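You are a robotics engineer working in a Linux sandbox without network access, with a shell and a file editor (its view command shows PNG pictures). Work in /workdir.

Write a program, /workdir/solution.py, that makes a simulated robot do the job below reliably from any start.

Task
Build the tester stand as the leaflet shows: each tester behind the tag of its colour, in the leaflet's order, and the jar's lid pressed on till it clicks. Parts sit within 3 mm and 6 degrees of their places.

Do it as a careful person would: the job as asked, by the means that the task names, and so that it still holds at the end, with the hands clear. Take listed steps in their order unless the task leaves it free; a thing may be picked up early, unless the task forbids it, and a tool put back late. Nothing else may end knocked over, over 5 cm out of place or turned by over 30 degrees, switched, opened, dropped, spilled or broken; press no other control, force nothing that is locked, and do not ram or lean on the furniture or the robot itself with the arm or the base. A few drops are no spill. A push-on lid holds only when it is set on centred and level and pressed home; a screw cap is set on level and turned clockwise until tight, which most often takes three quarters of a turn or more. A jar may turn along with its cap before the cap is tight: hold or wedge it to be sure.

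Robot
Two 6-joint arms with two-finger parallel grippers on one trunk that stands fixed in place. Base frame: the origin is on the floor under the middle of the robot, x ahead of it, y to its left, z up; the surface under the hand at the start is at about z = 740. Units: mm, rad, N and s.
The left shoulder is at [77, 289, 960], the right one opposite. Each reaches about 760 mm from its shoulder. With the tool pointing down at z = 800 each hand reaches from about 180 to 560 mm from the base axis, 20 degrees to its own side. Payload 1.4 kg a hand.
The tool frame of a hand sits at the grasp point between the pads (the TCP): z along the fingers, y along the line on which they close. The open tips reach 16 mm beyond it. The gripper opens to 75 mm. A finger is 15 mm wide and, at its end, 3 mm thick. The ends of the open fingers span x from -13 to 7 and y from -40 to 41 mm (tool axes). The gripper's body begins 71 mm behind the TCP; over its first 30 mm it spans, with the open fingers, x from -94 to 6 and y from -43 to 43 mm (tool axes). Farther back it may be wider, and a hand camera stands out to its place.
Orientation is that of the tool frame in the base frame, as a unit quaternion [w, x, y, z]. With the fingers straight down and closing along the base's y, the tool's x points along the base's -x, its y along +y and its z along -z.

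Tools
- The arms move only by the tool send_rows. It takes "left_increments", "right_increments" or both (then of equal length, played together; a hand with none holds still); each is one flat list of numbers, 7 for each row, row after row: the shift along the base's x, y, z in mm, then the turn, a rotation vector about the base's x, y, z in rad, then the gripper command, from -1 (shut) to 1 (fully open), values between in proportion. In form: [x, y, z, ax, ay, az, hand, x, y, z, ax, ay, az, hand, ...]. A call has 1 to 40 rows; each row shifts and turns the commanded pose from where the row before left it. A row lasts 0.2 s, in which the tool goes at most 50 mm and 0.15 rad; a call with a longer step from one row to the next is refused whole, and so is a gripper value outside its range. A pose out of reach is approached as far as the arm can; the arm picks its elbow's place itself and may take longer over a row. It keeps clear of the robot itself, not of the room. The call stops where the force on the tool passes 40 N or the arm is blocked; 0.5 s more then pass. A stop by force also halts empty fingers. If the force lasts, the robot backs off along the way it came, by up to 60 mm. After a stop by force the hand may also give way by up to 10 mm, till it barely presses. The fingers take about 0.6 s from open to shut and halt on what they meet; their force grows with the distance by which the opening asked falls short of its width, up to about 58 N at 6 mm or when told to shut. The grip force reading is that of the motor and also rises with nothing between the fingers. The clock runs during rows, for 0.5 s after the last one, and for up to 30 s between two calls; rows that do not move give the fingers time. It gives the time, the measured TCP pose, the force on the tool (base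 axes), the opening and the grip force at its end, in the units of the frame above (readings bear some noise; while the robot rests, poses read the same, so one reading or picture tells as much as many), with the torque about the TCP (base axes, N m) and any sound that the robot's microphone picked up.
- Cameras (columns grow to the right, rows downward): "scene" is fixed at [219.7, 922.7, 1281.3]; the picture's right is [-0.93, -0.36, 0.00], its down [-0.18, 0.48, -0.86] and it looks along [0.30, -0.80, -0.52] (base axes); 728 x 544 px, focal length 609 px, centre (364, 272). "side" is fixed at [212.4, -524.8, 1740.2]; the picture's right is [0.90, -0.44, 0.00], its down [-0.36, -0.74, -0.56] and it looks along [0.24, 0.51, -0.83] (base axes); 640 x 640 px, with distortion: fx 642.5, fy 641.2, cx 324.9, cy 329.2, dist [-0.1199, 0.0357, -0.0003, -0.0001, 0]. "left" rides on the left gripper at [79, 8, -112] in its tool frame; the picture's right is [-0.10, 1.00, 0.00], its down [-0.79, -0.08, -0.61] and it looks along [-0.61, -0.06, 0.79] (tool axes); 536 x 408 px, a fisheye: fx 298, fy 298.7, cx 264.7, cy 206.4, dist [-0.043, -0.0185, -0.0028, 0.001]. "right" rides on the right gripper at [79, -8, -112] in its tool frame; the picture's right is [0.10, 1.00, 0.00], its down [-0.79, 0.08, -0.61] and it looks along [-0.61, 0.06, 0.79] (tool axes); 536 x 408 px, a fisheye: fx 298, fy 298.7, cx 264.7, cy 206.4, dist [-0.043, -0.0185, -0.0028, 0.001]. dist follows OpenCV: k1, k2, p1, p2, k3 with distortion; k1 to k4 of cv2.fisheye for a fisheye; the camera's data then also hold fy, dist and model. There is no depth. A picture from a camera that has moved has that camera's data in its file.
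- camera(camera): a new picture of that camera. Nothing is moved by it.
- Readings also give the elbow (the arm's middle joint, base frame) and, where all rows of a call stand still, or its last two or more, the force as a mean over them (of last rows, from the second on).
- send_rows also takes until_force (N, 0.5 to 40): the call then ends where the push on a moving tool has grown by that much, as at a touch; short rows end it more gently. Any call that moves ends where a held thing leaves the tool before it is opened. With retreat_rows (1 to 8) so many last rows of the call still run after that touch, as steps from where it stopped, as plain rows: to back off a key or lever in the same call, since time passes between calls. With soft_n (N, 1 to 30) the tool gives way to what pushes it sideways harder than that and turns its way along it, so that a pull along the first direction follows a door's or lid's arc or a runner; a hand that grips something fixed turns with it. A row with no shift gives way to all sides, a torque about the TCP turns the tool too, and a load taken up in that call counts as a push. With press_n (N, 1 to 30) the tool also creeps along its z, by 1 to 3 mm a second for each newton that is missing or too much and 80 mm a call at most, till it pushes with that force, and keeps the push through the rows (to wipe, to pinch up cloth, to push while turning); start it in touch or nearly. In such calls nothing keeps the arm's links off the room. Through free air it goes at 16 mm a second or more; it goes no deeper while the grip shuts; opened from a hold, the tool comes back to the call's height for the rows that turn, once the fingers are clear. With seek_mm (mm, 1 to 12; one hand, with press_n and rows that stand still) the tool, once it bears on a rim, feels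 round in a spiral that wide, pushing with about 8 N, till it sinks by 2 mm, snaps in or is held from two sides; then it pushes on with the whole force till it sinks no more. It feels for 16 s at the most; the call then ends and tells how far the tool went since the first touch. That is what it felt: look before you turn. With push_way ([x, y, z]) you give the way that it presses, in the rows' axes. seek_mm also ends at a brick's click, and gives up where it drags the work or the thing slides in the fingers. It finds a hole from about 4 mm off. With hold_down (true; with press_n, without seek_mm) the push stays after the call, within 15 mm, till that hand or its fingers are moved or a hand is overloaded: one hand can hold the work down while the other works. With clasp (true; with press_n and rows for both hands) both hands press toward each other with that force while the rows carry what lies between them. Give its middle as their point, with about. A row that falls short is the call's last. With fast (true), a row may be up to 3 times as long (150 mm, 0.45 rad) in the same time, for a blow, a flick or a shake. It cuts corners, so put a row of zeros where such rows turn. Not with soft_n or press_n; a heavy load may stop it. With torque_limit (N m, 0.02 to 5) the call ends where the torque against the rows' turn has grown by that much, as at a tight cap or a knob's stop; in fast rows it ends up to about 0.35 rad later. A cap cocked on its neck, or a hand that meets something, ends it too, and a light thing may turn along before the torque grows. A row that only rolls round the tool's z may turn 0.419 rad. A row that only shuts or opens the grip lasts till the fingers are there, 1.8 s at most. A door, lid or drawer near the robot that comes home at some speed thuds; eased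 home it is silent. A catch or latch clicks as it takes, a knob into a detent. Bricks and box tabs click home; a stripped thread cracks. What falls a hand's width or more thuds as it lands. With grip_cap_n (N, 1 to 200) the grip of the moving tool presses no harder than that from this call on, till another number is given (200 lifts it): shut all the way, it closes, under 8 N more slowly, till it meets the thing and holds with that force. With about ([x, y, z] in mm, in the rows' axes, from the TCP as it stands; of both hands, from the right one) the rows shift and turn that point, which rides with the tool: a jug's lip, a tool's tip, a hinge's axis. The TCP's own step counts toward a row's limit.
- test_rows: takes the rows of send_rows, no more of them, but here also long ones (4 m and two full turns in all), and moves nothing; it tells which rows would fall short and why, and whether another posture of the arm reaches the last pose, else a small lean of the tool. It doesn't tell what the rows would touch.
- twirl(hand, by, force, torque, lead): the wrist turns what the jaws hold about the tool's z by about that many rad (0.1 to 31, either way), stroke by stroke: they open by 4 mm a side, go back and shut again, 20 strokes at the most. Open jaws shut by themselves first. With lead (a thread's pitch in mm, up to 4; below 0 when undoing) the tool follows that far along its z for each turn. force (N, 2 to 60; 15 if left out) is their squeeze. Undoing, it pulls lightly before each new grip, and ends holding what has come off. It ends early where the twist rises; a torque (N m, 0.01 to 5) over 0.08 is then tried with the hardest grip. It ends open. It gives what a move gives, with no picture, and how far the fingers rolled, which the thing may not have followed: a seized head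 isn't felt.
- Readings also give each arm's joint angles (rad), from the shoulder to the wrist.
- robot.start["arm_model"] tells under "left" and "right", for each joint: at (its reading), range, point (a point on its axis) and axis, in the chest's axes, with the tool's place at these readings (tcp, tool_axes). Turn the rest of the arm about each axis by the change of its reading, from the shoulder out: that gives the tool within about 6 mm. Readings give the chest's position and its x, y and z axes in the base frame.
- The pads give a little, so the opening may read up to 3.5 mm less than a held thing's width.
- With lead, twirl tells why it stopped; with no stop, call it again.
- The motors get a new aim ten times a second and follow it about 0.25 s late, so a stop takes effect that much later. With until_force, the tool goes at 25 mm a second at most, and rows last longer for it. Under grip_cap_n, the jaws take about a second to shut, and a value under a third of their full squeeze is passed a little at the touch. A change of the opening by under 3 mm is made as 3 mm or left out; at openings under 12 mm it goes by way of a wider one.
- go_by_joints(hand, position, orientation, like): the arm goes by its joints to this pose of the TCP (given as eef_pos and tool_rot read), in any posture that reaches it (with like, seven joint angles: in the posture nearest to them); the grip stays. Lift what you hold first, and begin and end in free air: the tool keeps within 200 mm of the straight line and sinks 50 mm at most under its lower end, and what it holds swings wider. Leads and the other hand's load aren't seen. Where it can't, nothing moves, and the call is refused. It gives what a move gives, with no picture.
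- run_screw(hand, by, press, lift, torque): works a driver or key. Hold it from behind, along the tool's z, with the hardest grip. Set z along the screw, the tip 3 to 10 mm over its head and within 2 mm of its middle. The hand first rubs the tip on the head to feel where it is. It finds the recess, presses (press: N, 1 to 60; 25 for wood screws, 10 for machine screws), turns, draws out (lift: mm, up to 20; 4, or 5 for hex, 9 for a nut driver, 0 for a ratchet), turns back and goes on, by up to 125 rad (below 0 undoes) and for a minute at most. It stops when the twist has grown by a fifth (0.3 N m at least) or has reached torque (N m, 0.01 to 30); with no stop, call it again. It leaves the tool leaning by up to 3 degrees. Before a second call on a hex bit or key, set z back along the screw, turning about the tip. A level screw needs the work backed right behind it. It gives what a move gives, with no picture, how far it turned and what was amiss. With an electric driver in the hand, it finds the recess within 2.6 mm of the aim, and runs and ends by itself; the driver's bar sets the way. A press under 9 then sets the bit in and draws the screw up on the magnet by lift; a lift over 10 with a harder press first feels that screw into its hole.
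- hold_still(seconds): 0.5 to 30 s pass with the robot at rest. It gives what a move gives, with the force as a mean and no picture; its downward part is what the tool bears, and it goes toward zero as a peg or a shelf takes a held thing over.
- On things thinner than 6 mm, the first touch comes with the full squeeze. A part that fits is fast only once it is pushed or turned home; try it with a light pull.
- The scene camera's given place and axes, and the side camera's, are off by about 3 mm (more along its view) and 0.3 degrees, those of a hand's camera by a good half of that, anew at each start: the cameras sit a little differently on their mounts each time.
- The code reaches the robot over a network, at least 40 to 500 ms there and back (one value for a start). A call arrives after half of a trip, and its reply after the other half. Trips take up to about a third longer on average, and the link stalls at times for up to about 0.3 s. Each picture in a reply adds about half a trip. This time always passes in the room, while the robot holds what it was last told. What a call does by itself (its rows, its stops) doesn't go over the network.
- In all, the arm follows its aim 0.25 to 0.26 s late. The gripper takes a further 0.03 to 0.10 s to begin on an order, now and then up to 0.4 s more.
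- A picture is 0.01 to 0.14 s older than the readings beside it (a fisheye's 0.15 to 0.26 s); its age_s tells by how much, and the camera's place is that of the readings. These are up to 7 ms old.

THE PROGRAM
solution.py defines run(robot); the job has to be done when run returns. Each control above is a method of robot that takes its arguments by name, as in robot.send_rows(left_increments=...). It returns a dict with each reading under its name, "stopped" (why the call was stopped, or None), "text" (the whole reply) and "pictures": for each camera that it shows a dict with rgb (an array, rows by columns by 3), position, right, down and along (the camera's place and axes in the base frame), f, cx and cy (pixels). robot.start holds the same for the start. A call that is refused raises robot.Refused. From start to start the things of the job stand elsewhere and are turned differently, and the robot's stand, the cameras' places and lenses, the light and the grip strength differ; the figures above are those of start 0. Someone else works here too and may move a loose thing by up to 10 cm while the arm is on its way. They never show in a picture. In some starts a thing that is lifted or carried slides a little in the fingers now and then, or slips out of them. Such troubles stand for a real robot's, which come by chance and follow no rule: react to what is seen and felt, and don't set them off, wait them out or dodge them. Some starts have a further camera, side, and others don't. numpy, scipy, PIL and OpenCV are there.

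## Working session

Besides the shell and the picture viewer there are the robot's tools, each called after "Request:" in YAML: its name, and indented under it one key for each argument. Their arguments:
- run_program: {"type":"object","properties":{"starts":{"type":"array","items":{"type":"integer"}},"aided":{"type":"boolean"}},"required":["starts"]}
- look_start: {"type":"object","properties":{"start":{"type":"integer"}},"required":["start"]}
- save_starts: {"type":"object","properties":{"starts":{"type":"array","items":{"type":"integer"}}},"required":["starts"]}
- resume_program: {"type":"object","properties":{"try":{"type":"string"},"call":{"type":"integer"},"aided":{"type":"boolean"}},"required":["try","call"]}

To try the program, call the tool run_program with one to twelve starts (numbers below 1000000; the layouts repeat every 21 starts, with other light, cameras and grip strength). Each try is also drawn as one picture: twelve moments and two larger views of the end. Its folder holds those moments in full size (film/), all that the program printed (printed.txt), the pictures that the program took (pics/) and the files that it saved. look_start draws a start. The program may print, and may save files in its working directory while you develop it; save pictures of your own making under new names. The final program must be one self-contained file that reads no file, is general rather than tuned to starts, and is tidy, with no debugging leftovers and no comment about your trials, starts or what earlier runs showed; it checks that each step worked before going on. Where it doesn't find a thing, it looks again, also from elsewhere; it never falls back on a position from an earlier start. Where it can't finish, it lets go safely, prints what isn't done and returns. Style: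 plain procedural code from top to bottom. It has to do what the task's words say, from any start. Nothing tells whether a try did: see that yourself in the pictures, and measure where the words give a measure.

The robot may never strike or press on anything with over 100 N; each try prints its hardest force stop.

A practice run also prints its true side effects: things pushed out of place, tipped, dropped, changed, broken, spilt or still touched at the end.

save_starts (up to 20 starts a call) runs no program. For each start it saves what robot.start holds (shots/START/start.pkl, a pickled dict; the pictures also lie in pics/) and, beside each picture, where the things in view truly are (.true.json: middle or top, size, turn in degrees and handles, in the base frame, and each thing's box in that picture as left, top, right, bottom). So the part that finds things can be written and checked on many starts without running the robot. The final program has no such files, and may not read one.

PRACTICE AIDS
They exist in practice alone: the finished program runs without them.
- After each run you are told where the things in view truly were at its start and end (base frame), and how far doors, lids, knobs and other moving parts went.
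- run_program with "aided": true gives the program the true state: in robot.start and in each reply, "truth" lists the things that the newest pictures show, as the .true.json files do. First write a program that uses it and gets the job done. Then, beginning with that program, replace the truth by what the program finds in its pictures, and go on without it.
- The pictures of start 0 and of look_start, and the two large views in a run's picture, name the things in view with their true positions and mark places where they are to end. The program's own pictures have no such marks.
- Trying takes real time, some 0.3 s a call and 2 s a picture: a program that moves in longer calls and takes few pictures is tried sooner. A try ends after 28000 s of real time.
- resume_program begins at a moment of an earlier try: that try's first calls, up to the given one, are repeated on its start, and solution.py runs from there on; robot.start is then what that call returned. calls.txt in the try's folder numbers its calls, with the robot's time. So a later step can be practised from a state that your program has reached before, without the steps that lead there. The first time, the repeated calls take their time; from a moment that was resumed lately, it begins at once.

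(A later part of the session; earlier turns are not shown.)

```bash
cd /workdir; cat src/p1_geo.py src/p2_model.py
```

```text
"""Builds the tester stand.

Every thing has a 3D model whose edges are fitted to the pictures. One Kalman
filter holds the poses of the things, of the cameras and the errors of the
arms' joints. The arms are soft, so they are driven as springs: a command is
the wanted joint angle, plus the joint's lag, plus what a wanted push needs.

Units are mm, N and rad; angles written as plain numbers are degrees.
"""
import itertools
import re

import cv2
import numpy as np
from scipy.spatial import ConvexHull
from scipy.spatial.transform import Rotation

TABLE = 740.0
HANDS = ('left', 'right')
COLOURS = ('red', 'orange', 'yellow', 'green', 'blue', 'purple')
UP = np.array([0.0, 0.0, 1.0])
RNG = np.random.default_rng(0)


# ---------------------------------------------------------------- geometry

def norm(v):
    return np.linalg.norm(v, axis=-1)


def unit(v):
    return np.asarray(v, float) / (norm(v)[..., None] + 1e-12)


def rot(vector):
    return cv2.Rodrigues(np.array(vector, float))[0]


def rotvec(R):
    v = np.array([R[2, 1] - R[1, 2], R[0, 2] - R[2, 0], R[1, 0] - R[0, 1]]) / 2
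    sine, cosine = norm(v), (np.trace(R) - 1) / 2
    if cosine < -0.999:
        return cv2.Rodrigues(np.ascontiguousarray(R))[0].ravel()
    return v * np.arctan2(sine, cosine) / max(sine, 1e-12)


def pose(p=(0, 0, 0), R=np.eye(3)):
    T = np.eye(4)
    T[:3, :3], T[:3, 3] = R, p
    return T


def shift(x=0.0, y=0.0, z=0.0):
    return pose((x, y, z))


def turn(x=0.0, y=0.0, z=0.0):
    """A rotation vector in degrees, as a pose."""
    return pose(R=rot(np.radians([x, y, z])))


def inv(T):
    return pose(-T[:3, :3].T @ T[:3, 3], T[:3, :3].T)


def apply(T, points):
    return np.asarray(points, float) @ T[:3, :3].T + T[:3, 3]


def blend(A, B, f):
    step = rotvec(B[:3, :3] @ A[:3, :3].T)
    return pose(A[:3, 3] + f * (B[:3, 3] - A[:3, 3]), rot(f * step) @ A[:3, :3])


def apart(A, B):
    """Distance (mm) and angle (degrees) between two poses."""
    return norm(A[:3, 3] - B[:3, 3]), np.degrees(norm(rotvec(A[:3, :3].T @ B[:3, :3])))


def yaw_of(T):
    return np.degrees(np.arctan2(T[1, 0], T[0, 0]))


def wrap(degrees):
    return (degrees + 180) % 360 - 180


def pointing(heading, tilt):
    """A tool that points down, leans ahead by tilt and closes across its heading."""
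    return turn(z=heading) @ turn(y=180 - tilt)


def twist(W):
    """Maps a small shift and turn in the frame W to a twist about the world's origin."""
    A = np.zeros((6, 6))
    A[:3, :3] = A[3:, 3:] = W[:3, :3]
    A[:3, 3:] = np.cross(W[:3, 3], W[:3, :3].T).T
    return A


def camera_pose(pic):
    u, _, v = np.linalg.svd(np.stack([pic['right'], pic['down'], pic['along']], 1))
    return pose(pic['position'], u @ v)


def radial(pic, r):
    """The lens's distortion factor at an angle (fisheye) or at a tangent."""
    d = pic.get('dist')
    if d is None:
        return 1.0
    terms = d[:4] if pic.get('model') == 'fisheye' else (d[0], d[1], d[4])
    return np.polyval([*terms[::-1], 1], r * r)


def project(pic, P):
    """Pixels of points given in the camera's frame."""
    side = norm(P[..., :2]) + 1e-9
    if pic.get('model') == 'fisheye':
        r = np.arctan2(side, P[..., 2])
    else:
        r = np.minimum(side / np.maximum(P[..., 2], 1e-3), 1.3)
    uv = P[..., :2] * (r * radial(pic, r) / side)[..., None]
    return uv * [pic['f'], pic.get('fy', pic['f'])] + [pic['cx'] - 0.5, pic['cy'] - 0.5]


def sight_line(pic, pixels):
    uv = (pixels - [pic['cx'] - 0.5, pic['cy'] - 0.5]) / [pic['f'], pic.get('fy', pic['f'])]
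    r = seen = norm(uv) + 1e-9
    for _ in range(8):
        r = np.minimum(seen / radial(pic, r), 1.5)
    angle = r if pic.get('model') == 'fisheye' else np.arctan(r)
    return np.concatenate([uv * (np.sin(angle) / seen)[..., None], np.cos(angle)[..., None]], -1)


# -------------------------------------------------------------- kinematics

ROBOT = {}
ARM = {}
NODES = {}
JOINTS = [0, 1, 3, 4, 5, 6]
STRAIGHT_ELBOW, ARM_LENGTH = 0.24, 516.0


def chain(hand, q):
    """The tool's pose, and the joints' axes and points, at the joint angles q."""
    arm = ARM[hand]
    T, axes, points = NODES['mount ' + hand]['T'], [], []
    for axis, point, angle in zip(arm['axis'], arm['point'], q - arm['at']):
        axes.append(T[:3, :3] @ axis)
        points.append(T[:3, :3] @ point + T[:3, 3])
        R = rot(axis * angle)
        T = T @ pose(point - R @ point, R)
    return T @ arm['tool'], np.array(axes), np.array(points)


def jacobian(hand, q, about=None):
    T, axes, points = chain(hand, q)
    about = T[:3, 3] if about is None else about
    return T, np.vstack([np.cross(axes, about - points).T, axes.T])


def offset(hand):
    """Turns a pose as it is read into one of the arm where it truly stands."""
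    return NODES['mount ' + hand]['T'] @ inv(ARM[hand]['chest'])


def joint_limits(hand):
    """The usable range. The elbow stays bent, as the hand strays where the arm is nearly straight."""
    error, (x, y, _) = NODES[hand]['T'], offset(hand)[:3, 3]
    low, high = ARM[hand]['range'] + [np.maximum(error, 0), np.minimum(error, 0)]
    low[2] = STRAIGHT_ELBOW + 2 * np.arccos(1 - (6 + max(0, x + 0.3 * abs(y))) / ARM_LENGTH)
    return low, high


def solve(hand, goal, q=None, limits=None):
    """Joint angles for a tool pose, and by how much (mm) they miss it. Out of reach, the tool leans."""
    if q is None:
        q = np.array([-np.radians(bearing(hand, goal[:3, 3])), 0.9, 1.3, 0.5, 1.57, 0.0])
    scale, before = np.array([1, 1, 1, 60, 60, 60.0]), np.inf
    low, high = joint_limits(hand) if limits is None else limits
    for step in range(40):
        T, J = jacobian(hand, q)
        error = np.r_[goal[:3, 3] - T[:3, 3], rotvec(goal[:3, :3] @ T[:3, :3].T)] * scale
        miss, J = norm(error), J * scale[:, None]
        if miss < 0.005 or (step > 8 and miss > 0.97 * before):
            break
        move = J.T @ error
        for _ in range(2):
            J = J * ~((q <= low) & (move < 0) | (q >= high) & (move > 0))
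            move = J.T @ np.linalg.solve(J @ J.T + np.eye(6) * (0.3 + 2 * miss), error)
        q, before = np.clip(q + move / max(1, abs(move).max() / 0.5), low, high), miss
    return q, norm(error[:3]) + 3.5 * norm(error[3:])


def nearest(hand, goal):
    """The pose that the hand takes when it is sent to a goal."""
    return chain(hand, solve(hand, goal)[0])[0]


def bearing(hand, point):
    x, y = (point - ARM[hand]['base'])[:2]
    return np.degrees(np.arctan2(y, x))


def slack(hand, q):
    """How far (rad) the joints are from their limits."""
    low, high = joint_limits(hand)
    return min((q - low).min(), (high - q).min())


# ------------------------------------------------------------------ models
# A shape is a list of convex solids with points along their edges. A thing's
# frame lies in the middle of its foot, with its front towards -y.

PAINT = dict(
    table=(128, 160, 135), wall=(165, 178, 165), stone=(185, 165, 147), well=(142, 120, 105),
    slot=(70, 57, 48), wood=(132, 96, 56), hole=(54, 40, 20), white=(205, 220, 206),
    board=(42, 44, 44), tray=(83, 93, 91), rail=(106, 121, 117), gold=(165, 140, 35),
    brass=(150, 130, 30), dark=(55, 40, 15), lid=(50, 56, 53), glass=(135, 146, 143), beans=(45, 35, 27),
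    paper=(150, 165, 150), finger=(45, 50, 45), red=(181, 52, 58), orange=(215, 120, 42),
    yellow=(206, 194, 38), green=(46, 148, 66), blue=(48, 102, 200), purple=(118, 68, 175))
SIDE_LIGHT = dict(glass=0.9, finger=1.0, paper=1.0, white=0.75, board=0.82, wood=0.64, gold=0.68)
GLOSS = dict(board=2.5)


def hull(corners, paint, edges=True):
    corners = np.array(corners, float)
    body = ConvexHull(corners)
    planes = np.unique(body.equations.round(6) + 0.0, axis=0)
    corners = corners[body.vertices]
    on = abs(corners @ planes[:, :3].T + planes[:, 3]) < 1e-3
    pairs = [(corners[i], corners[j]) for i in range(len(corners)) for j in range(i)
             if edges and (on[i] & on[j]).sum() >= 2]
    return dict(planes=planes, corners=corners, paint=paint, edges=pairs)


def box(xs, ys, zs, paint, edges=True):
    return hull(list(itertools.product(xs, ys, zs)), paint, edges)


def cylinder(x, y, zs, r, paint, rims=None, outline=True):
    return dict(cylinder=(x, y, *zs, r), corners=[(x - r, y - r, zs[0]), (x + r, y + r, zs[1])],
                paint=paint, rims=zs if rims is None else rims, outline=outline)


def patch(xs, ys, z, paint):
    solid = box(xs, ys, (z - 1, z + 0.02), paint)
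    solid['edges'] = [(a, b) for a, b in solid['edges'] if min(a[2], b[2]) > z]
    return solid


def disc(x, y, z, r, paint, floor=None):
    """The mouth of a round hole; floor is the depth and the paint of its bottom."""
    return dict(cylinder(x, y, (z - 1, z + 0.02), r, paint, [z], False), floor=floor)


def span(half, middle=0.0):
    return middle - half, middle + half


def skin(solid):
    """A few points on a solid, for telling whether it hits something."""
    if 'cylinder' in solid:
        x, y, low, high, r = solid['cylinder']
        return [(x + r * np.cos(a), y + r * np.sin(a), z)
                for a in np.radians(range(0, 360, 45)) for z in (low, (low + high) / 2, high)]
    return np.vstack([solid['corners']] + [np.linspace(a, b, 2 + int(norm(b - a) / 14))[1:-1]
                                           for a, b in solid['edges']])


def shape(solids):
    lines = []
    for solid in solids:
        for a, b in solid.get('edges', []):
            count = max(2, int(norm(b - a) / 2))
            f = (np.arange(count) + 0.5) / count
            lines.append((a + f[:, None] * (b - a), unit(b - a), 0))
        if 'cylinder' in solid:
            x, y, low, high, r = solid['cylinder']
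            angle = np.linspace(0, 2 * np.pi, int(r * 3), endpoint=False)
            ring = np.c_[np.cos(angle), np.sin(angle), 0 * angle]
            lines += [((x, y, z) + r * ring, np.cross(UP, ring), 0) for z in solid['rims']]
            if solid['outline']:
                axis = (x, y, 0) + np.arange(low + 1, high, 2)[:, None] * UP
                lines += [(axis, UP, -r), (axis, UP, r)]
    lines = lines or [(np.zeros((0, 3)), UP, 0)]
    corners = np.vstack([solid['corners'] for solid in solids])
    return dict(
        solids=solids, low=corners.min(0), high=corners.max(0),
        skin=np.vstack([skin(solid) for solid in solids]),
        points=np.vstack([p for p, _, _ in lines]),
        tangents=np.vstack([np.broadcast_to(t, p.shape) for p, t, _ in lines]),
        outline=np.concatenate([np.full(len(p), float(r)) for p, _, r in lines]),
        edge=np.concatenate([np.full(len(p), k) for k, (p, _, _) in enumerate(lines)]))


def plinth_solids():
    solids = [box(span(115), span(95), (0, 20), 'stone')]
    for side in (-1, 1):
        solids += [patch(span(4.25, 95 * side), span(60.25, 28), 20, 'slot'),
                   disc(84 * side, -65, 20, 20.4, 'well')]
    return solids + [patch(span(16.3, 36 * (k % 3 - 1)), span(8.9, -54 - 21 * (k // 3)), 20, colour)
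                     for k, colour in enumerate(COLOURS)]


def step_solids():
    solids = [box(span(108), span(24), (0, 16), 'wood')]
    solids += [patch(span(4.35, x), span(10.3), 16, 'hole') for x in (-95, 95)]
    for x in (-58, 0, 58):
        solids += [disc(x, 7, 16, 12.9, 'hole'), patch(span(18.4, x), span(1.8, -16), 16, 'hole')]
    return solids


def side_solids():
    blocks = [((-60, -10), (0, 42)), ((-10, 40), (0, 76)), ((40, 60), (0, 137)),
              ((40, 47.5), (137, 155)), ((52.5, 60), (137, 155))]
    solids = [box(span(4), ys, zs, 'white') for ys, zs in blocks]
    for y, z in ((-35, 42), (15, 76)):
        outline = ((10, 0), (10, 12.5), (8.5, 14))
        solids.append(hull([(x, y + sign * w, z + h) for x in span(4) for sign in (-1, 1)
                            for w, h in outline], 'white'))
    return solids


def tray_solids(x, front, back, rails):
    rim = [((-x, 3 - x), (front, back)), ((x - 3, x), (front, back)),
           (span(x - 3), (front, front + 3)), (span(x - 3), (back - 3, back))]
    return ([box(span(x - 3), (front + 3, back - 3), (0, 6), 'tray', False)]
            + [box(xs, ys, (0, 9), 'tray') for xs, ys in rim]
            + [box(xs, ys, (6, top), 'rail') for xs, ys, top in rails])


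FINGER = np.array([(-50, 4.4, 23.3, -67.5), (-12, 0.3, 7.5, -27), (15, 0, 2.6, -5.8)])


def finger_solids(side):
    """FINGER lists levels: the tool's z, inner face, outer face and back edge."""
    rings = [[(x, side * y, z) for x in (6.5, back) for y in (inner, outer)]
             for z, inner, outer, back in FINGER]
    return [hull(rings[0] + rings[1], 'finger'), hull(rings[1] + rings[2], 'finger'),
            box((-94, 7), (side * 3.3, side * 24), (-70, -50), 'finger', False)]


SHAPES = {name: shape(solids) for name, solids in {
    'plinth': plinth_solids(),
    'step': step_solids(),
    'side': side_solids(),
    'board': [box(span(111), span(2), (10, 60), 'board')]
             + [box(xs, span(2), (0, 10), 'board') for xs in ((-111, -99.4), span(90.6), (99.4, 111))],
    'cup': [cylinder(0, 0, (0, 49), 18.7, 'brass', [0]), cylinder(0, 0, (49, 50), 19.6, 'brass', [50], False),
            disc(0, 0, 50, 17.4, 'dark'),
            cylinder(0, 0, (50, 80), 11, 'paper', [], False)],
    'jar': [cylinder(0, 0, (2, 32), 20, 'glass', [2]), cylinder(0, 0, (32, 42), 18.3, 'glass', [42]),
            disc(0, 0, 42, 16.3, 'glass', (12, 'beans'))],
    'lid': [cylinder(0, 0, (0, 13.2), 20.8, 'lid')],
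    'left tray': tray_solids(129.5, -172, 107.3, [(span(120), span(9.3), 27.4)]
                             + [((-123, 13), span(11, y), 19.6) for y in (45, 88)]),
    'right tray': tray_solids(128.3, -183, 94, [(span(105), span(18.2, y), 18) for y in (0, 60.5)]
                              + [(span(105), span(8, y), 16) for y in (-114, -154)]),
    **{'tag ' + c: [box(span(17.8), span(1.4), (0.15, 29.85), c)] for c in COLOURS},
    **{'tester ' + c: [cylinder(0, 0, (0, 47), 12, 'glass', [], False), cylinder(0, 0, (17, 41.5), 12.4, c, []),
                       cylinder(0, 0, (50, 72), 8.6, 'gold')] for c in COLOURS},
    'finger +': finger_solids(1),
    'finger -': finger_solids(-1),
    'palm': [box((-90, 8), span(44), (-88, -62), 'finger', False),
             cylinder(-45, 0, (-280, -88), 36, 'finger', [], False)],
}.items()}


def crossing(solid, eye, rays):
    """Where rays enter and leave a solid, and the normal at the entry."""
    if 'planes' in solid:
        normals = solid['planes'][:, :3]
        rate = rays @ normals.T
        t = -(normals @ eye + solid['planes'][:, 3]) / np.where(abs(rate) < 1e-9, 1e-9, rate)
        entries = np.where(rate <= -1e-9, t, -np.inf)
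        return entries.max(1), np.where(rate > -1e-9, t, np.inf).min(1), normals[entries.argmax(1)]
    x, y, low, high, r = solid['cylinder']
    flat, p = rays * [1, 1, 0], (eye - (x, y, 0)) * [1, 1, 0]
    a, b = (flat ** 2).sum(1) + 1e-12, flat @ p
    square = b * b - a * (p @ p - r * r)
    root = np.sqrt(np.maximum(square, 0))
    rise = np.where(abs(rays[:, 2]) < 1e-9, 1e-9, rays[:, 2])
    ends = np.sort([(low - eye[2]) / rise, (high - eye[2]) / rise], 0)
    wall = (-b - root) / a
    normal = np.where((wall > ends[0])[:, None], (p + wall[:, None] * flat) / r,
                      -np.sign(rise)[:, None] * UP)
    leave = np.where(square > 0, np.minimum((root - b) / a, ends[1]), -np.inf)
    return np.maximum(wall, ends[0]), leave, normal


def cast(items, eye, rays):
    """Depth, colour and item number along rays; items are (shape, pose) pairs."""
    depth = np.minimum((TABLE - eye[2]) / np.minimum(rays[:, 2], -1e-3), 5000)
    spot = eye + depth[:, None] * rays
    on_table = (spot[:, 0] > 130) & (spot[:, 0] < 950) & (abs(spot[:, 1] - 80) < 650)
    colour = np.where(on_table[:, None], PAINT['table'], PAINT['wall']).astype(float)
    item = np.full(len(rays), -1)
    for k, (form, W) in enumerate(items):
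        origin, local = (eye - W[:3, 3]) @ W[:3, :3], rays @ W[:3, :3]
        rate = 1 / np.where(abs(local) < 1e-9, 1e-9, local)
        a, b = (form['low'] - origin) * rate, (form['high'] - origin) * rate
        enter, leave = np.minimum(a, b).max(1), np.maximum(a, b).min(1)
        near = np.nonzero((enter < leave) & (leave > 0) & (enter < depth))[0]
        for solid in form['solids'] if len(near) else []:
            enter, leave, normal = crossing(solid, origin, local[near])
            met = (enter < leave) & (enter > 0) & (enter < depth[near])
            dim = SIDE_LIGHT.get(solid['paint'], 0.56)
            light = dim + (1 - dim) * np.maximum(normal[met] @ W[2, :3], -0.3)
            light += GLOSS.get(solid['paint'], 0) * (1 + (normal[met] * local[near[met]]).sum(1)) ** 5
            depth[near[met]], item[near[met]] = enter[met], k
            colour[near[met]] = light[:, None] * PAINT[solid['paint']]
            if solid.get('floor'):
                (x, y, _, top, r), (deep, paint), down = solid['cylinder'], solid['floor'], local[near[met]]
                spot = origin + down * (top - deep - origin[2]) / down[:, 2:]
                colour[near[met][norm(spot[:, :2] - (x, y)) < r]] = PAINT[paint]
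    return depth, colour, item


def distance(solid, points):
    """About how far points lie outside a solid."""
    if 'planes' in solid:
        beyond = points @ solid['planes'][:, :3].T + solid['planes'][:, 3]
    else:
        x, y, low, high, r = solid['cylinder']
        beyond = np.c_[norm(points[:, :2] - (x, y)) - r, low - points[:, 2], points[:, 2] - high]
    return norm(np.maximum(beyond, 0)) + np.minimum(beyond.max(1), 0)
```

```bash
cd /workdir; cat src/p3_sight.py
```

```text
# ------------------------------------------------------------------ filter
# Each node hangs on a parent (None is the room) and has six error states: a
# small shift and turn in its own frame, or, for a hand, its joints' errors.

BELIEF = {'cov': np.zeros((0, 0))}


def spread(x, y, z, about_x, about_y, about_z):
    return np.diag(np.r_[x, y, z, np.radians([about_x, about_y, about_z])] ** 2)


def on_surface(mm, degrees):
    return spread(mm, mm, 0.1, 0.03, 0.03, degrees)


def put(name, parent, T, cov, socket=False):
    """Sets a node anew, with no memory of what was known of it."""
    if name not in NODES:
        start = len(BELIEF['cov'])
        kind = name if name in SHAPES else name.split()[0]
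        NODES[name] = dict(states=slice(start, start + 6), shape=SHAPES.get(kind), lost=False, seen=True)
        BELIEF['cov'] = np.pad(BELIEF['cov'], (0, 6))
    NODES[name].update(parent=parent, T=T, socket=socket)
    states = NODES[name]['states']
    BELIEF['cov'][states], BELIEF['cov'][:, states] = 0, 0
    loosen(name, cov)


def loosen(name, cov):
    states = NODES[name]['states']
    BELIEF['cov'][states, states] += cov


def joints(hand):
    """The true joint angles, as far as they are known."""
    return ARM[hand]['read'] + NODES[hand]['T']


def where(name):
    if name is None:
        return np.eye(4)
    if name in HANDS:
        return chain(name, joints(name))[0]
    return where(NODES[name]['parent']) @ NODES[name]['T']


def lineage(name):
    return [] if name is None else [name] + lineage(NODES[name]['parent'])


def leverage(name):
    """The node's twist in the room for each error state."""
    A = np.zeros((6, len(BELIEF['cov'])))
    for link in lineage(name):
        if link in HANDS:
            A[:, NODES[link]['states']] = jacobian(link, joints(link), np.zeros(3))[1]
            link = 'mount ' + link
        A[:, NODES[link]['states']] = twist(where(link))
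    return A


def hang(name, parent):
    """Gives a node a new parent and leaves it where it is."""
    W, F = where(name), np.eye(len(BELIEF['cov']))
    F[NODES[name]['states']] = np.linalg.solve(twist(W), leverage(name) - leverage(parent))
    BELIEF['cov'] = F @ BELIEF['cov'] @ F.T
    NODES[name].update(parent=parent, T=inv(where(parent)) @ W)


def correct(errors):
    for name, node in NODES.items():
        e = errors[node['states']]
        node['T'] = node['T'] + e if name in HANDS else node['T'] @ pose(e[:3], rot(e[3:]))


def constrain(H, wanted, sigma):
    """A Kalman update: H times the errors is measured as wanted."""
    cov = BELIEF['cov']
    gain = np.linalg.solve(H @ cov @ H.T + np.diag(np.square(sigma)), H @ cov).T
    correct(gain @ wanted)
    cov = cov - gain @ H @ cov
    BELIEF['cov'] = (cov + cov.T) / 2


def drift(hand):
    """The joints' errors change as the arm moves."""
    arm = ARM[hand]
    moved, arm['looked'] = abs(arm['read'] - arm['looked']), arm['read']
    moved[1:4] += 0.3 * norm(moved[1:4])
    change = np.minimum(0.022 * moved, (0.007, 0.009, 0.015, 0.012, 0.01, 0.01))
    loosen(hand, np.diag(np.minimum(moved, 0.0025) ** 2 + change ** 2 + 1e-8))


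def remember():
    return BELIEF['cov'].copy(), {name: dict(node) for name, node in NODES.items()}


def restore(memory):
    BELIEF['cov'] = memory[0].copy()
    for name, node in memory[1].items():
        NODES[name].update(node)


def things():
    return [name for name, node in NODES.items()
            if node['shape'] and not any(NODES[link]['lost'] for link in lineage(name))]


def scenery():
    """Shapes and poses of all things and of both hands, by name."""
    items = {name: (NODES[name]['shape'], where(name)) for name in things()}
    for hand in HANDS:
        T, half = where(hand), ARM[hand]['opening'] / 2
        items[hand + ' +'] = SHAPES['finger +'], T @ shift(y=half)
        items[hand + ' -'] = SHAPES['finger -'], T @ shift(y=-half)
        items[hand + ' palm'] = SHAPES['palm'], T
    return items


# ------------------------------------------------------------------- sight

def log_colour(colour):
    return np.log(colour + 10.0)


def subset(samples, keep):
    return {key: value[keep] for key, value in samples.items()}


def inside(pic, pixels, border=4):
    size = np.array(pic['rgb'].shape[1::-1])
    ok = ((pixels > border) & (pixels < size - 1 - border)).all(-1)
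    return ok & (norm(pixels - size / 2) < 275) if pic.get('model') == 'fisheye' else ok


def edge_samples(pic, names, items, spacing=3.0):
    """Points on the edges that the picture should show, with their contrast.

    Along a faint outline the light decides which side is the brighter one.
    """
    C, keys, rows = where(pic['node']), list(items), []
    eye, to_camera, models = C[:3, 3], inv(C), list(items.values())
    for name in names:
        form, W = items[name]
        local, r = form['points'].copy(), form['outline']
        toward = (apply(inv(W), eye) - local) * [1, 1, 0]
        lean = np.minimum(abs(r) / (norm(toward) + 1e-9), 1)
        local += ((abs(r) * lean)[:, None] * unit(toward)
                  + (r * np.sqrt(1 - lean ** 2))[:, None] * np.cross(UP, unit(toward)))
        P = apply(W, local)
        Pc = apply(to_camera, P)
        pixel = project(pic, Pc)
        along = project(pic, Pc + form['tangents'] @ (to_camera @ W)[:3, :3].T) - pixel
        ok = (inside(pic, pixel) | ('wide' in pic)) & (Pc[:, 2] > 0.45 * norm(Pc)) & (norm(along) * norm(Pc) > 0.24 * pic['f'])
        ok &= np.diff(np.floor(np.cumsum(2 * norm(along)) / spacing), prepend=-1) > 0
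        k = keys.index(name)
        rows.append((np.full(ok.sum(), k), 1000 * k + form['edge'][ok], P[ok], pixel[ok],
                     unit(along[ok])[:, ::-1] * [-1, 1]))
    s = dict(zip(('item', 'edge', 'point', 'pixel', 'normal'), map(np.concatenate, zip(*rows))))
    s['range'] = norm(s['point'] - eye)
    s = subset(s, cast(models, eye, unit(s['point'] - eye))[0] > s['range'] - 0.6)
    beside = s['pixel'][:, None] + np.array([-2.5, -0.4, 0.4, 2.5])[:, None] * s['normal'][:, None]
    depth, colour, item = cast(models, eye, sight_line(pic, beside.reshape(-1, 2)) @ C[:3, :3].T)
    depth, colour, item = depth.reshape(-1, 4), log_colour(colour).reshape(-1, 4, 3), item.reshape(-1, 4)
    step, own = colour[:, 2] - colour[:, 1], item == s['item'][:, None]
    outline = (abs(depth[:, 1] - depth[:, 2]) > 5) | (item[:, 1] != item[:, 2])
    s['faint'] = outline & (norm(step) < 0.6)
    s['contrast'] = np.where(s['faint'], 0.6, norm(step))
    s['hue'], s['level'] = unit(step), np.exp(colour[:, 1:3].mean(1))
    clean = norm(colour[:, 3] - colour[:, 0] - step) < 0.35 * s['contrast']
    s['shading'] = (np.ptp(step, axis=1) < 0.15) & own[:, 1:3].all(1) & (s['contrast'] < 1.3) & ~s['faint']
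    s['sure'] = (np.where(clean, 1, 0.25) * np.where(s['shading'], 0.25, 1) * np.where(s['faint'], 0.6, 1)
                 * np.clip(s['contrast'] / 0.6, 0, 1))
    s['name'] = np.array(keys)[s['item']]
    covered = ((depth < s['range'][:, None] - 6) & ~own).any(1)
    return subset(s, (s['contrast'] > 0.22) & ~covered)


def colours_at(pic, blur, pixels):
    if blur not in pic:
        pic[blur] = cv2.GaussianBlur(pic['rgb'].astype(np.float32), (0, 0), blur)
    flat = pixels.reshape(-1, 2).astype(np.float32)
    grid = np.pad(flat, ((0, 256 - len(flat) % 256), (0, 0))).reshape(-1, 256, 2)
    values = cv2.remap(pic[blur], grid, None, cv2.INTER_LINEAR, borderMode=cv2.BORDER_REPLICATE)
    return values.reshape(-1, 3)[:len(flat)].reshape(*pixels.shape[:-1], 3)


def find_edges(pic, s, reach):
    """For each sample, the offset (pixels) to the best fitting edge and its quality."""
    offsets = np.arange(-reach - 1.5, reach + 1.51, 0.5)
    across = s['pixel'][:, None] + offsets[:, None] * s['normal'][:, None]
    along = (s['normal'][:, ::-1] * [1, -1])[:, None]
    profile = sum(colours_at(pic, 0.7, across + a * along) for a in (-1.2, 0, 1.2)) / 3
    rise = (profile[:, 4:] - profile[:, :-4]) / s['level'][:, None]
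    change, offsets = log_colour(profile[:, 4:]) - log_colour(profile[:, :-4]), offsets[2:-2]
    slope, match = (np.where(s['faint'][:, None], norm(v), np.einsum('nsc,nc->ns', v, s['hue'])) for v in (rise, change))
    quality = np.clip(match / (0.3 * s['contrast'][:, None]), 0, 1.3)
    quality *= (match > 0.5 * norm(change)) & (match > 0.05 + 0.05 * s['faint'][:, None])
    peak = (slope[:, 1:-1] >= slope[:, :-2]) & (slope[:, 1:-1] > slope[:, 2:])
    score = quality[:, 1:-1] * peak * np.exp(-0.5 * (offsets[1:-1] / reach) ** 2)
    row, best = np.arange(len(score)), score.argmax(1) + 1
    a, b, c = slope[row, best - 1], slope[row, best], slope[row, best + 1]
    offset = offsets[best] + 0.25 * (a - c) / np.minimum(a - 2 * b + c, -1e-9)
    found = score.max(1) > 0.1
    return np.where(found, offset, 0), np.where(found, np.minimum(quality[row, best], 1), 0)


def edge_scores(pic, s, pixels, blur):
    """How well the samples fit (up to 1) when moved to each set of pixels."""
    change = (log_colour(colours_at(pic, blur, pixels + s['normal'] * blur))
              - log_colour(colours_at(pic, blur, pixels - s['normal'] * blur)))
    size = norm(change)
    match = np.where(s['faint'], np.minimum(size - 0.05, 0.17), 1.5 * np.einsum('znc,nc->zn', change, s['hue']) - 0.5 * size)
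    return np.clip(match / (0.35 * s['contrast']), -0.3, 1) @ s['sure'] / s['sure'].sum()


def pixel_leverage(pic, s, root):
    """How the samples' pixels move with z, where the errors are root times z."""
    C, own = where(pic['node']), leverage(pic['node'])
    Pc = apply(inv(C), s['point'])
    J = np.stack([project(pic, Pc + 0.1 * C[k, :3]) - s['pixel'] for k in range(3)], -1) * 10
    J = np.concatenate([J, np.cross(s['point'][:, None], J)], -1)
    B = np.zeros((len(J), 2, root.shape[1]))
    for name in np.unique(s['name']):
        node, mine = name if name in NODES else name.split()[0], s['name'] == name
        B[mine] = J[mine] @ ((leverage(node) - own) @ root)
    return B


def sweep(pic, s, root):
    """A coarse random search over the errors that move the edges most."""
    s = subset(s, RNG.permutation(len(s['item']))[:250])
    B = pixel_leverage(pic, s, root)
    _, size, ways = np.linalg.svd(B.reshape(-1, B.shape[2]) / np.sqrt(len(B)), full_matrices=False)
    ways, size = ways[size > 0.7], size[size > 0.7]
    if not len(size):
        return np.zeros(B.shape[2])
    B, best, width, blur = B @ ways.T, np.zeros((1, len(size))), 1.3 * size, 4.0
    while width.max() > 0.4:
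        blur = min(blur, max(1.0, 2 ** np.round(np.log2(width.max() / 3))))
        tries = best[RNG.integers(len(best), size=400)] + RNG.normal(size=(400, len(size))) * width / size
        tries = np.vstack([best, tries])
        score = edge_scores(pic, s, s['pixel'] + np.einsum('nak,zk->zna', B, tries), blur)
        best = tries[np.argsort(0.006 * (tries ** 2).sum(1) - score)[:10]]
        width = np.minimum(width, 0.55 * width.max())
    return best[0] @ ways


def fit(pic, names, enough=0.5):
    """Fits the named things to a picture and returns the share of edges that agree.

    The filter is left as it was unless that share is enough.
    """
    memory, size = remember(), len(BELIEF['cov'])
    root, z = np.linalg.cholesky(BELIEF['cov'] + 1e-11 * np.eye(size)), np.zeros(size)
    for reach in (0, 3, 2, 1.5):
        s = edge_samples(pic, names, scenery(), 2.0 if len(names) == 1 else 3.0)
        if s['sure'].sum() < 10:
            restore(memory)
            return UNSEEN
        if not reach:
            move = sweep(pic, s, root)
        else:
            offset, quality = find_edges(pic, s, reach)
            H = np.einsum('na,nak->nk', s['normal'], pixel_leverage(pic, s, root))
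            _, edge, count = np.unique(s['edge'], return_inverse=True, return_counts=True)
            item = np.unique(s['item'], return_inverse=True)[1]
            trust = np.array([TRUST.get(name.split()[-1], 1.0) for name in s['name']])
            shared = 0.15 ** 2 + (0.15 * pic['f'] / s['range']) ** 2
            base = quality * trust * s['sure'] / (0.4 ** 2 + count[edge] * shared)
            telling = s['sure'] * np.where((s['faint'] | s['shading']) & (quality == 0), 0.4, 1)
            move = np.zeros(size)
            for again in range(4):
                error = offset - H @ move
                good = (quality > 0) & (abs(error) < np.maximum(1.2, np.where(s['name'] == 'cup', 2, 1) * pic['f'] / s['range']))
                weight = base / (1 + (error / (0.3 * reach)) ** 2)
                if again or reach < 3:
                    agreeing = np.bincount(item, good * telling) / np.bincount(item, telling)
                    weight *= np.clip(5 * agreeing - 1.5, 0.01, 1)[item]
                normal = np.eye(size) + H.T * weight @ H
                move = np.linalg.solve(normal, H.T * weight @ offset - z)
        z += move
        correct(root @ move)
    share = np.average(good, weights=telling)
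    if share < enough:
        restore(memory)
    else:
        cov = root @ np.linalg.solve(normal, root.T)
        BELIEF['cov'] = (cov + cov.T) / 2
    return share


UNSEEN, SHIFTS = -1.0, (0, 2, 6)
TRUST = {'+': 0.1, '-': 0.1, 'tray': 0.3, 'jar': 0.4}


def snap(camera):
    """A new picture; one from a hand that is still creeping is taken again."""
    for _ in range(4):
        pic = dict(ROBOT['link'].camera(camera=camera)['pictures'][camera], node='camera ' + camera)
        if camera not in HANDS:
            break
        arm = ARM[camera]
        before, arm['pose'] = arm['pose'], camera_pose(pic) @ inv(arm['bracket'])
        arm['read'] = solve(camera, offset(camera) @ arm['pose'], arm['read'], arm['stops'])[0]
        if apart(before, arm['pose'])[0] < 1.2:
            break
    for hand in HANDS:
        drift(hand)
    return pic


def family(name):
    return [member for member in things() if name in lineage(member)]


def middle_of(name):
    form = NODES[name]['shape']
    return (form['low'] + form['high']) / 2


def level(name, W, cov):
    """Turns a spread in the room's axes, about a thing's middle, into one in its own frame."""
    A = twist(pose(middle_of(name), W[:3, :3].T))
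    return A @ cov @ A.T


def freedom(name, mm):
    """How a thing may have shifted unseen: between the fingers, in its socket or on its floor."""
    if NODES[name]['parent'] in HANDS:
        A = twist(inv(NODES[name]['T']))
        return A @ spread(mm, mm / 3, mm, mm / 2, 2 * mm, mm / 2) @ A.T
    if NODES[name]['socket']:
        return spread(mm / 3, mm / 3, mm / 3, mm, mm, mm / 3)
    return level(name, where(name), on_surface(mm, mm))


def fit_shifted(pic, name, shifts):
    """Fits a thing, giving it more freedom (mm) only where that fits clearly better.

    One that is held and still fits badly may have swung round between the fingers.
    """
    memory, best = remember(), (2 * UNSEEN, None)
    swings = (15, -15, 30, -30, 45, -45) * (NODES[name]['parent'] in HANDS and shifts == SHIFTS)
    for mm, swing in [(mm, 0) for mm in shifts] + [(4, swing) for swing in swings]:
        if mm and not UNSEEN < best[0] < (0.6 if swing else 0.82):
            break
        restore(memory)
        NODES[name]['T'] = turn(y=swing) @ NODES[name]['T']
        loosen(name, freedom(name, mm))
        share = fit(pic, family(name))
        if not mm or share > max(best[0] + 0.13, 0.68):
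            best = share, remember()
    restore(best[1])
    return best[0]


def look(camera, wanted=None, shifts=(0,)):
    """Takes a picture and fits the known things to it, largest group first, then the wanted one."""
    pic, items, shares = snap(camera), scenery(), {}
    for name in things():
        loosen(name, spread(0.03, 0.03, 0.003, 0.001, 0.001, 0.02))
    groups = {root: [name for name in family(root) if name != wanted] for root in things()
              if NODES[root]['parent'] is None and root != wanted}
    sizes = {root: edge_samples(pic, names, items)['sure'].sum() for root, names in groups.items()}
    roots = [root for root in sorted(sizes, key=sizes.get, reverse=True) if sizes[root] > 15]
    for enough in (0.6, 0.5):
        shares = {root: fit(pic, groups[root], enough) for root in roots}
        if not shares or max(shares.values()) > enough or camera not in HANDS:
            break
        loosen(camera, np.eye(6) * 0.012 ** 2)
    pic['astray'] = [root for root in roots if UNSEEN < shares[root] < 0.4 and sizes[root] > 50]
    pic['share'] = shares
    if wanted:
        shares[wanted] = fit_shifted(pic, wanted, shifts)
    return pic
```

```bash
cd /workdir; cat src/p5_find.py
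```

```text
# ---------------------------------------------------------- finding things

STOCK = {
    'left tray': {'side 1': (-55, 45, 90), 'side 2': (-55, 88, 90), 'board': (0, 0, 0)},
    'right tray': {
        'tester purple': (-70, 0, 0), 'tester red': (0, 0, 0), 'tester green': (70, 0, 0),
        'tester orange': (-70, 60, 0), 'tester yellow': (0, 60, 0), 'tester blue': (70, 60, 0),
        'tag red': (-70, -114, 0), 'tag green': (0, -114, 0), 'tag orange': (70, -114, 0),
        'tag yellow': (-70, -154, 0), 'tag purple': (0, -154, 0), 'tag blue': (70, -154, 0)}}
SOCKET_FLOOR, TRAY_FLOOR = 8.0, 6.0
ROUND, PLATES = ('tester', 'cup', 'jar', 'lid'), ('side', 'board', 'tag')


def kind_of(name):
    return name.split()[0]


def declare_things():
    """Makes a node for each thing; none of them is found yet."""
    for name in ('right tray', 'left tray', 'plinth', 'jar', 'lid', 'cup', 'step 1', 'step 2'):
        put(name, None, shift(z=TABLE), on_surface(1, 1))
        NODES[name].update(lost=True, seen=False)
    for tray, parts in STOCK.items():
        for name, (x, y, yaw) in parts.items():
            put(name, tray, shift(x, y, SOCKET_FLOOR) @ turn(z=yaw), spread(0.4, 0.4, 0.2, 0.3, 0.3, 0.3), True)


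def map_cells(points):
    """The columns and rows of points on a map of the table with 2 mm to a cell."""
    return np.clip((points[..., :2] + (0, 560)) / 2, 0, (499, 639)).astype(np.int32)


def map_values(field, points):
    cells = map_cells(points)
    return field[cells[..., 1], cells[..., 0]]


def relief(name):
    """A map of the height of all that stands on the table, but for one thing."""
    heights = np.full((640, 500), TABLE, np.float32)
    solids = [apply(W, skin(solid)) for form, W in on_table(name) for solid in form['solids']]
    for points in sorted(solids, key=lambda points: points[:, 2].max()):
        cv2.fillConvexPoly(heights, cv2.convexHull(map_cells(points)), points[:, 2].max())
    return heights


def resting(name, posture, spots, heights):
    """Shifts that bring a thing in some posture to rest on the heights at these spots."""
    points = apply(posture, NODES[name]['shape']['skin'])
    return np.c_[spots, (map_values(heights, spots[:, None] + points[:, :2]) - points[:, 2]).max(1)]


def over(name, points, margin=0.0):
    """Which points of the table lie under a thing."""
    local, form = apply(inv(where(name)), np.c_[points, np.full(len(points), TABLE)]), NODES[name]['shape']
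    return ((local > form['low'] - margin) & (local < form['high'] + margin))[:, :2].all(1)


def may_have_fallen(name):
    return NODES[name]['seen'] and name not in ('plinth', *STOCK)


def floor_under(points, name):
    """What a thing would be on at these points: a tray, the plinth, the table (None), or 'taken'."""
    floors, fallen = np.full(len(points), None), may_have_fallen(name)
    for thing in [thing for thing in things() if name not in lineage(thing) and lineage(thing)[-1] not in HANDS]:
        if thing in STOCK or (thing == 'plinth' and fallen):
            floors[over(thing, points) & (floors != 'taken')] = 'taken' if name in ('plinth', *STOCK) else thing
        elif not fallen or kind_of(thing) == kind_of(name) or 'plinth' not in lineage(thing):
            floors[over(thing, points, 0 if fallen else 10)] = 'taken'
    return floors


def alone(name, floor):
    """The scenery with nothing but a thing on its floor."""
    return {key: (NODES[key]['shape'], where(key)) for key in family(name) + [floor] * bool(floor)}


def breadth(name):
    """Turns the x axis into the one that a part topples about, and y into the way in which it falls."""
    return turn(z=0 if kind_of(name) in ('board', 'tag') else 90)


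def postures(name):
    """The ways in which a thing may rest, about its middle. Those that look alike stay as they were."""
    kind, leans = kind_of(name), [0]
    if may_have_fallen(name) and kind not in ('step', 'lid'):
        leans += [90] if kind in ROUND else [20, 45, 70, 90, -20, -45, -70, -90]
    yaws = np.arange(-180, 180, 5 if NODES[name]['shape']['high'][0] > 100 else 10)
    if name in STOCK or kind in ('board', 'tag'):
        yaws = np.arange(-120, -59, 5) if name in STOCK else yaw_of(where(name)) + yaws[abs(yaws) < 90]
    return [turn(z=yaw) @ breadth(name) @ turn(x=lean) @ inv(breadth(name)) @ shift(z=-middle_of(name)[2])
            for lean in leans for yaw in (yaws if lean or kind not in ROUND else [0])]


def guesses(pic, name, centre, reach, heights):
    """Likely poses of a thing within a box, best first, by a coarse match of its edges."""
    form, C = NODES[name]['shape'], where(pic['node'])
    step = np.clip(norm(form['high'] - form['low']) / 28, 3.5, 9)
    grid = np.stack(np.meshgrid(*(np.arange(c - r, c + r + 1, step) for c, r in zip(centre, reach))), -1).reshape(-1, 2)
    floors, rays = floor_under(grid, name), np.c_[grid, map_values(heights, grid) + 15] - C[:3, 3]
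    shown = inside(pic, project(pic, rays @ C[:3, :3]), -30) & (unit(rays) @ C[:3, 2] > 0.4) & (floors != 'taken')
    if kind_of(name) in ROUND:
        shown &= cast(scenery().values(), C[:3, 3], unit(rays))[0] > norm(rays) - 20
    tiles = (grid - grid[0]) // (0.4 * np.median(norm(rays))) @ [1, 100] + 0.5 * floors.astype(bool)
    memory, found, ways = remember(), [], postures(name)
    for tile, posture in itertools.product(np.unique(tiles[shown]), ways):
        mine = shown & (tiles == tile)
        spots = resting(name, posture, grid[mine], heights)
        middle = spots[norm(spots - spots.mean(0)).argmin()]
        NODES[name].update(parent=None, T=pose(middle) @ posture, lost=False)
        s = edge_samples(dict(pic, wide=True), family(name), alone(name, floors[mine][0]), 4.0)
        if len(s['item']) >= 8:
            s = subset(s, np.argsort(-s['sure'] * RNG.random(len(s['sure'])))[:90])
            points = (apply(inv(C), s['point']) + ((spots - middle) @ C[:3, :3])[:, None]).astype(np.float32)
            pixels = project(pic, points)
            blur = float(np.clip(round(0.7 * step * pic['f'] / norm(middle - C[:3, 3])), 1.5, 7))
            score = edge_scores(pic, s, pixels, blur) * inside(pic, pixels).mean(1)
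            found += [(score[k], pose(spots[k]) @ posture) for k in np.argsort(-score)[:12] if score[k] > 0.25]
    restore(memory)
    best = []
    for _, W in sorted(found, key=lambda guess: -guess[0]):
        if len(best) < 6 + len(ways) / 40 and all(max(np.divide(apart(W, V), (3 * step, 20))) > 1 for V in best):
            best.append(W)
    return best


def try_guess(pic, name, W, cov=None):
    """Fits a thing from a guess, and leaves the filter as it was.

    The outcome tells how well it fits, how sure the find is, the pose with its spread, and the filter's state.
    """
    memory, outcome = remember(), dict(share=0.0, sure=0.0)
    doubt = spread(6, 6, 6, 8, 8, 6) if may_have_fallen(name) else on_surface(6, 4)
    for _ in range(2 if cov is None else 1):
        restore(memory)
        floor = floor_under(apply(W, [middle_of(name)])[:, :2], name)[0]
        if floor == 'taken':
            return outcome
        put(name, floor, inv(where(floor)) @ W, level(name, W, doubt) if cov is None else cov + np.eye(6) * 1e-4)
        NODES[name].update(lost=False, seen=True)
        share, W = fit(pic, family(name), 0.3), where(name)
        if share < 0.3:
            break
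    shown = len(edge_samples(pic, family(name), scenery())['item'])
    whole = len(edge_samples(dict(pic, wide=True), family(name), alone(name, floor))['item'])
    states = NODES[name]['states']
    outcome.update(share=share, sure=share * min(1, shown / max(0.65 * whole, 50)),
                   pose=W, cov=BELIEF['cov'][states, states], state=remember())
    restore(memory)
    log('   guess', name, apply(W, middle_of(name)).round(), np.degrees(np.arccos(W[2, 2])).round(), yaw_of(W).round(), round(share, 2), shown, whole)
    return outcome


def turn_if_reversed(pic, name):
    """A step or the plinth looks nearly the same when turned round; this keeps the better way."""
    if kind_of(name) not in ('plinth', 'step'):
        return False
    ahead, reverse = (try_guess(pic, name, where(name) @ turn(z=yaw)) for yaw in (0, 180))
    if reverse['sure'] > max(ahead['sure'], 0.6):
        restore(reverse['state'])
    return reverse['sure'] > max(ahead['sure'], 0.6)


def accept(pic, name, outcomes):
    best = max(outcomes, key=lambda outcome: outcome['sure'], default=dict(sure=0))
    if best['sure'] > 0.78:
        restore(best['state'])
        turn_if_reversed(pic, name)


def hunting_grounds(name):
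    """The middle and the half size of the parts of the table where a thing is looked for, in turn."""
    x, y, *reach = {'right tray': (590, -220, 100, 170), 'left tray': (560, 420, 100, 170),
                    'plinth': (500, 100, 130, 180)}.get(name, (420, 380, 190, 200))
    if name not in ('plinth', *STOCK) and kind_of(name) != 'step':
        tray = 'left tray' if name == 'cup' or name in STOCK['left tray'] else 'right tray'
        (x, y), reach = where(tray)[:2, 3], (170, 150)
    grounds = [(*where(name)[:2, 3], 140, 140)] * NODES[name]['seen'] + [(x, y, *reach)]
    return np.reshape(grounds + [(480, y, 280, 220) for y in sorted((-320, 80, 480), key=lambda v: abs(v - y))], (-1, 2, 2))


def look_at_spot(spot, half, stay):
    camera = min(HANDS, key=lambda hand: norm(spot - ARM[hand]['base']) + 1000 * bool(held(hand)))
    watch(camera, spot + list(itertools.product((-half, 0, half), (-half, 0, half), [0])), stay=stay, slant=1.2)
    return look(camera)


def search(pic, name, centre, reach, checked):
    """Searches a picture for a lost thing. A doubtful find, or one that may have fallen, needs a second look."""
    heights, outcomes = cv2.erode(relief(name), np.ones((5, 5))), []
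    for W in [where(name)] * NODES[name]['seen'] + guesses(pic, name, centre, reach, heights):
        outcomes.append(try_guess(pic, name, W))
        if outcomes[-1]['sure'] > 0.88 and not may_have_fallen(name):
            break
    if not may_have_fallen(name):
        accept(pic, name, outcomes)
    hints = sorted((outcome for outcome in outcomes if outcome['share'] > 0.64), key=lambda hint: -hint['share'])
    spots = [apply(hint['pose'], middle_of(name)) for hint in hints]
    for spot in spots[:2]:
        if NODES[name]['lost'] and sum(norm(spot - earlier) < 15 for earlier in checked) < 2:
            checked.append(spot)
            pic = look_at_spot(spot, 45, -1)
            accept(pic, name, [try_guess(pic, name, hint['pose'], hint['cov']) for hint in hints])


def find(name):
    """Looks for a lost thing with the fixed cameras, and with a hand's from several places."""
    for hand in HANDS:
        room = gap(arm_balls(hand, joints(hand)), unknown())
        if room < 15:
            glide(hand, shift(z=25 - room) @ where(hand))
    views, checked = [(0, 0), *ROBOT['fixed'], (-0.6, -0.4), (0.3, 0.6), (0.3, -0.6)], []
    if kind_of(name) not in ROUND and not may_have_fallen(name):
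        views.sort(key=lambda view: view not in ROBOT['fixed'])
    for (centre, reach), view in itertools.product(hunting_grounds(name), views):
        if view in ROBOT['fixed']:
            pic = look(view)
        else:
            pic = look_at_spot(np.r_[centre + view * reach, TABLE + 15], 90, -1 if any(view) else 0.03)
        search(pic, name, centre, reach, checked)
        if not NODES[name]['lost']:
            return


def find_lost(*needed):
    """Finds these things and what they stand on, where they are lost."""
    for name in [link for name in needed for link in lineage(name)[::-1]]:
        if NODES[name]['lost']:
            find(name)
        if NODES[name]['lost']:
            raise Trouble(f'the {name} cannot be found')


def expect(camera, name):
    """Looks at a thing; if it, or what it stands on, is not where it was, that counts as lost."""
    pic, root = look(camera, name, SHIFTS), lineage(name)[-1]
    if UNSEEN < pic['share'][name] < 0.5:
        NODES[root if root in pic['astray'] else name]['lost'] = True
        raise Trouble(f'the {name} is not where it was')
    return pic
```

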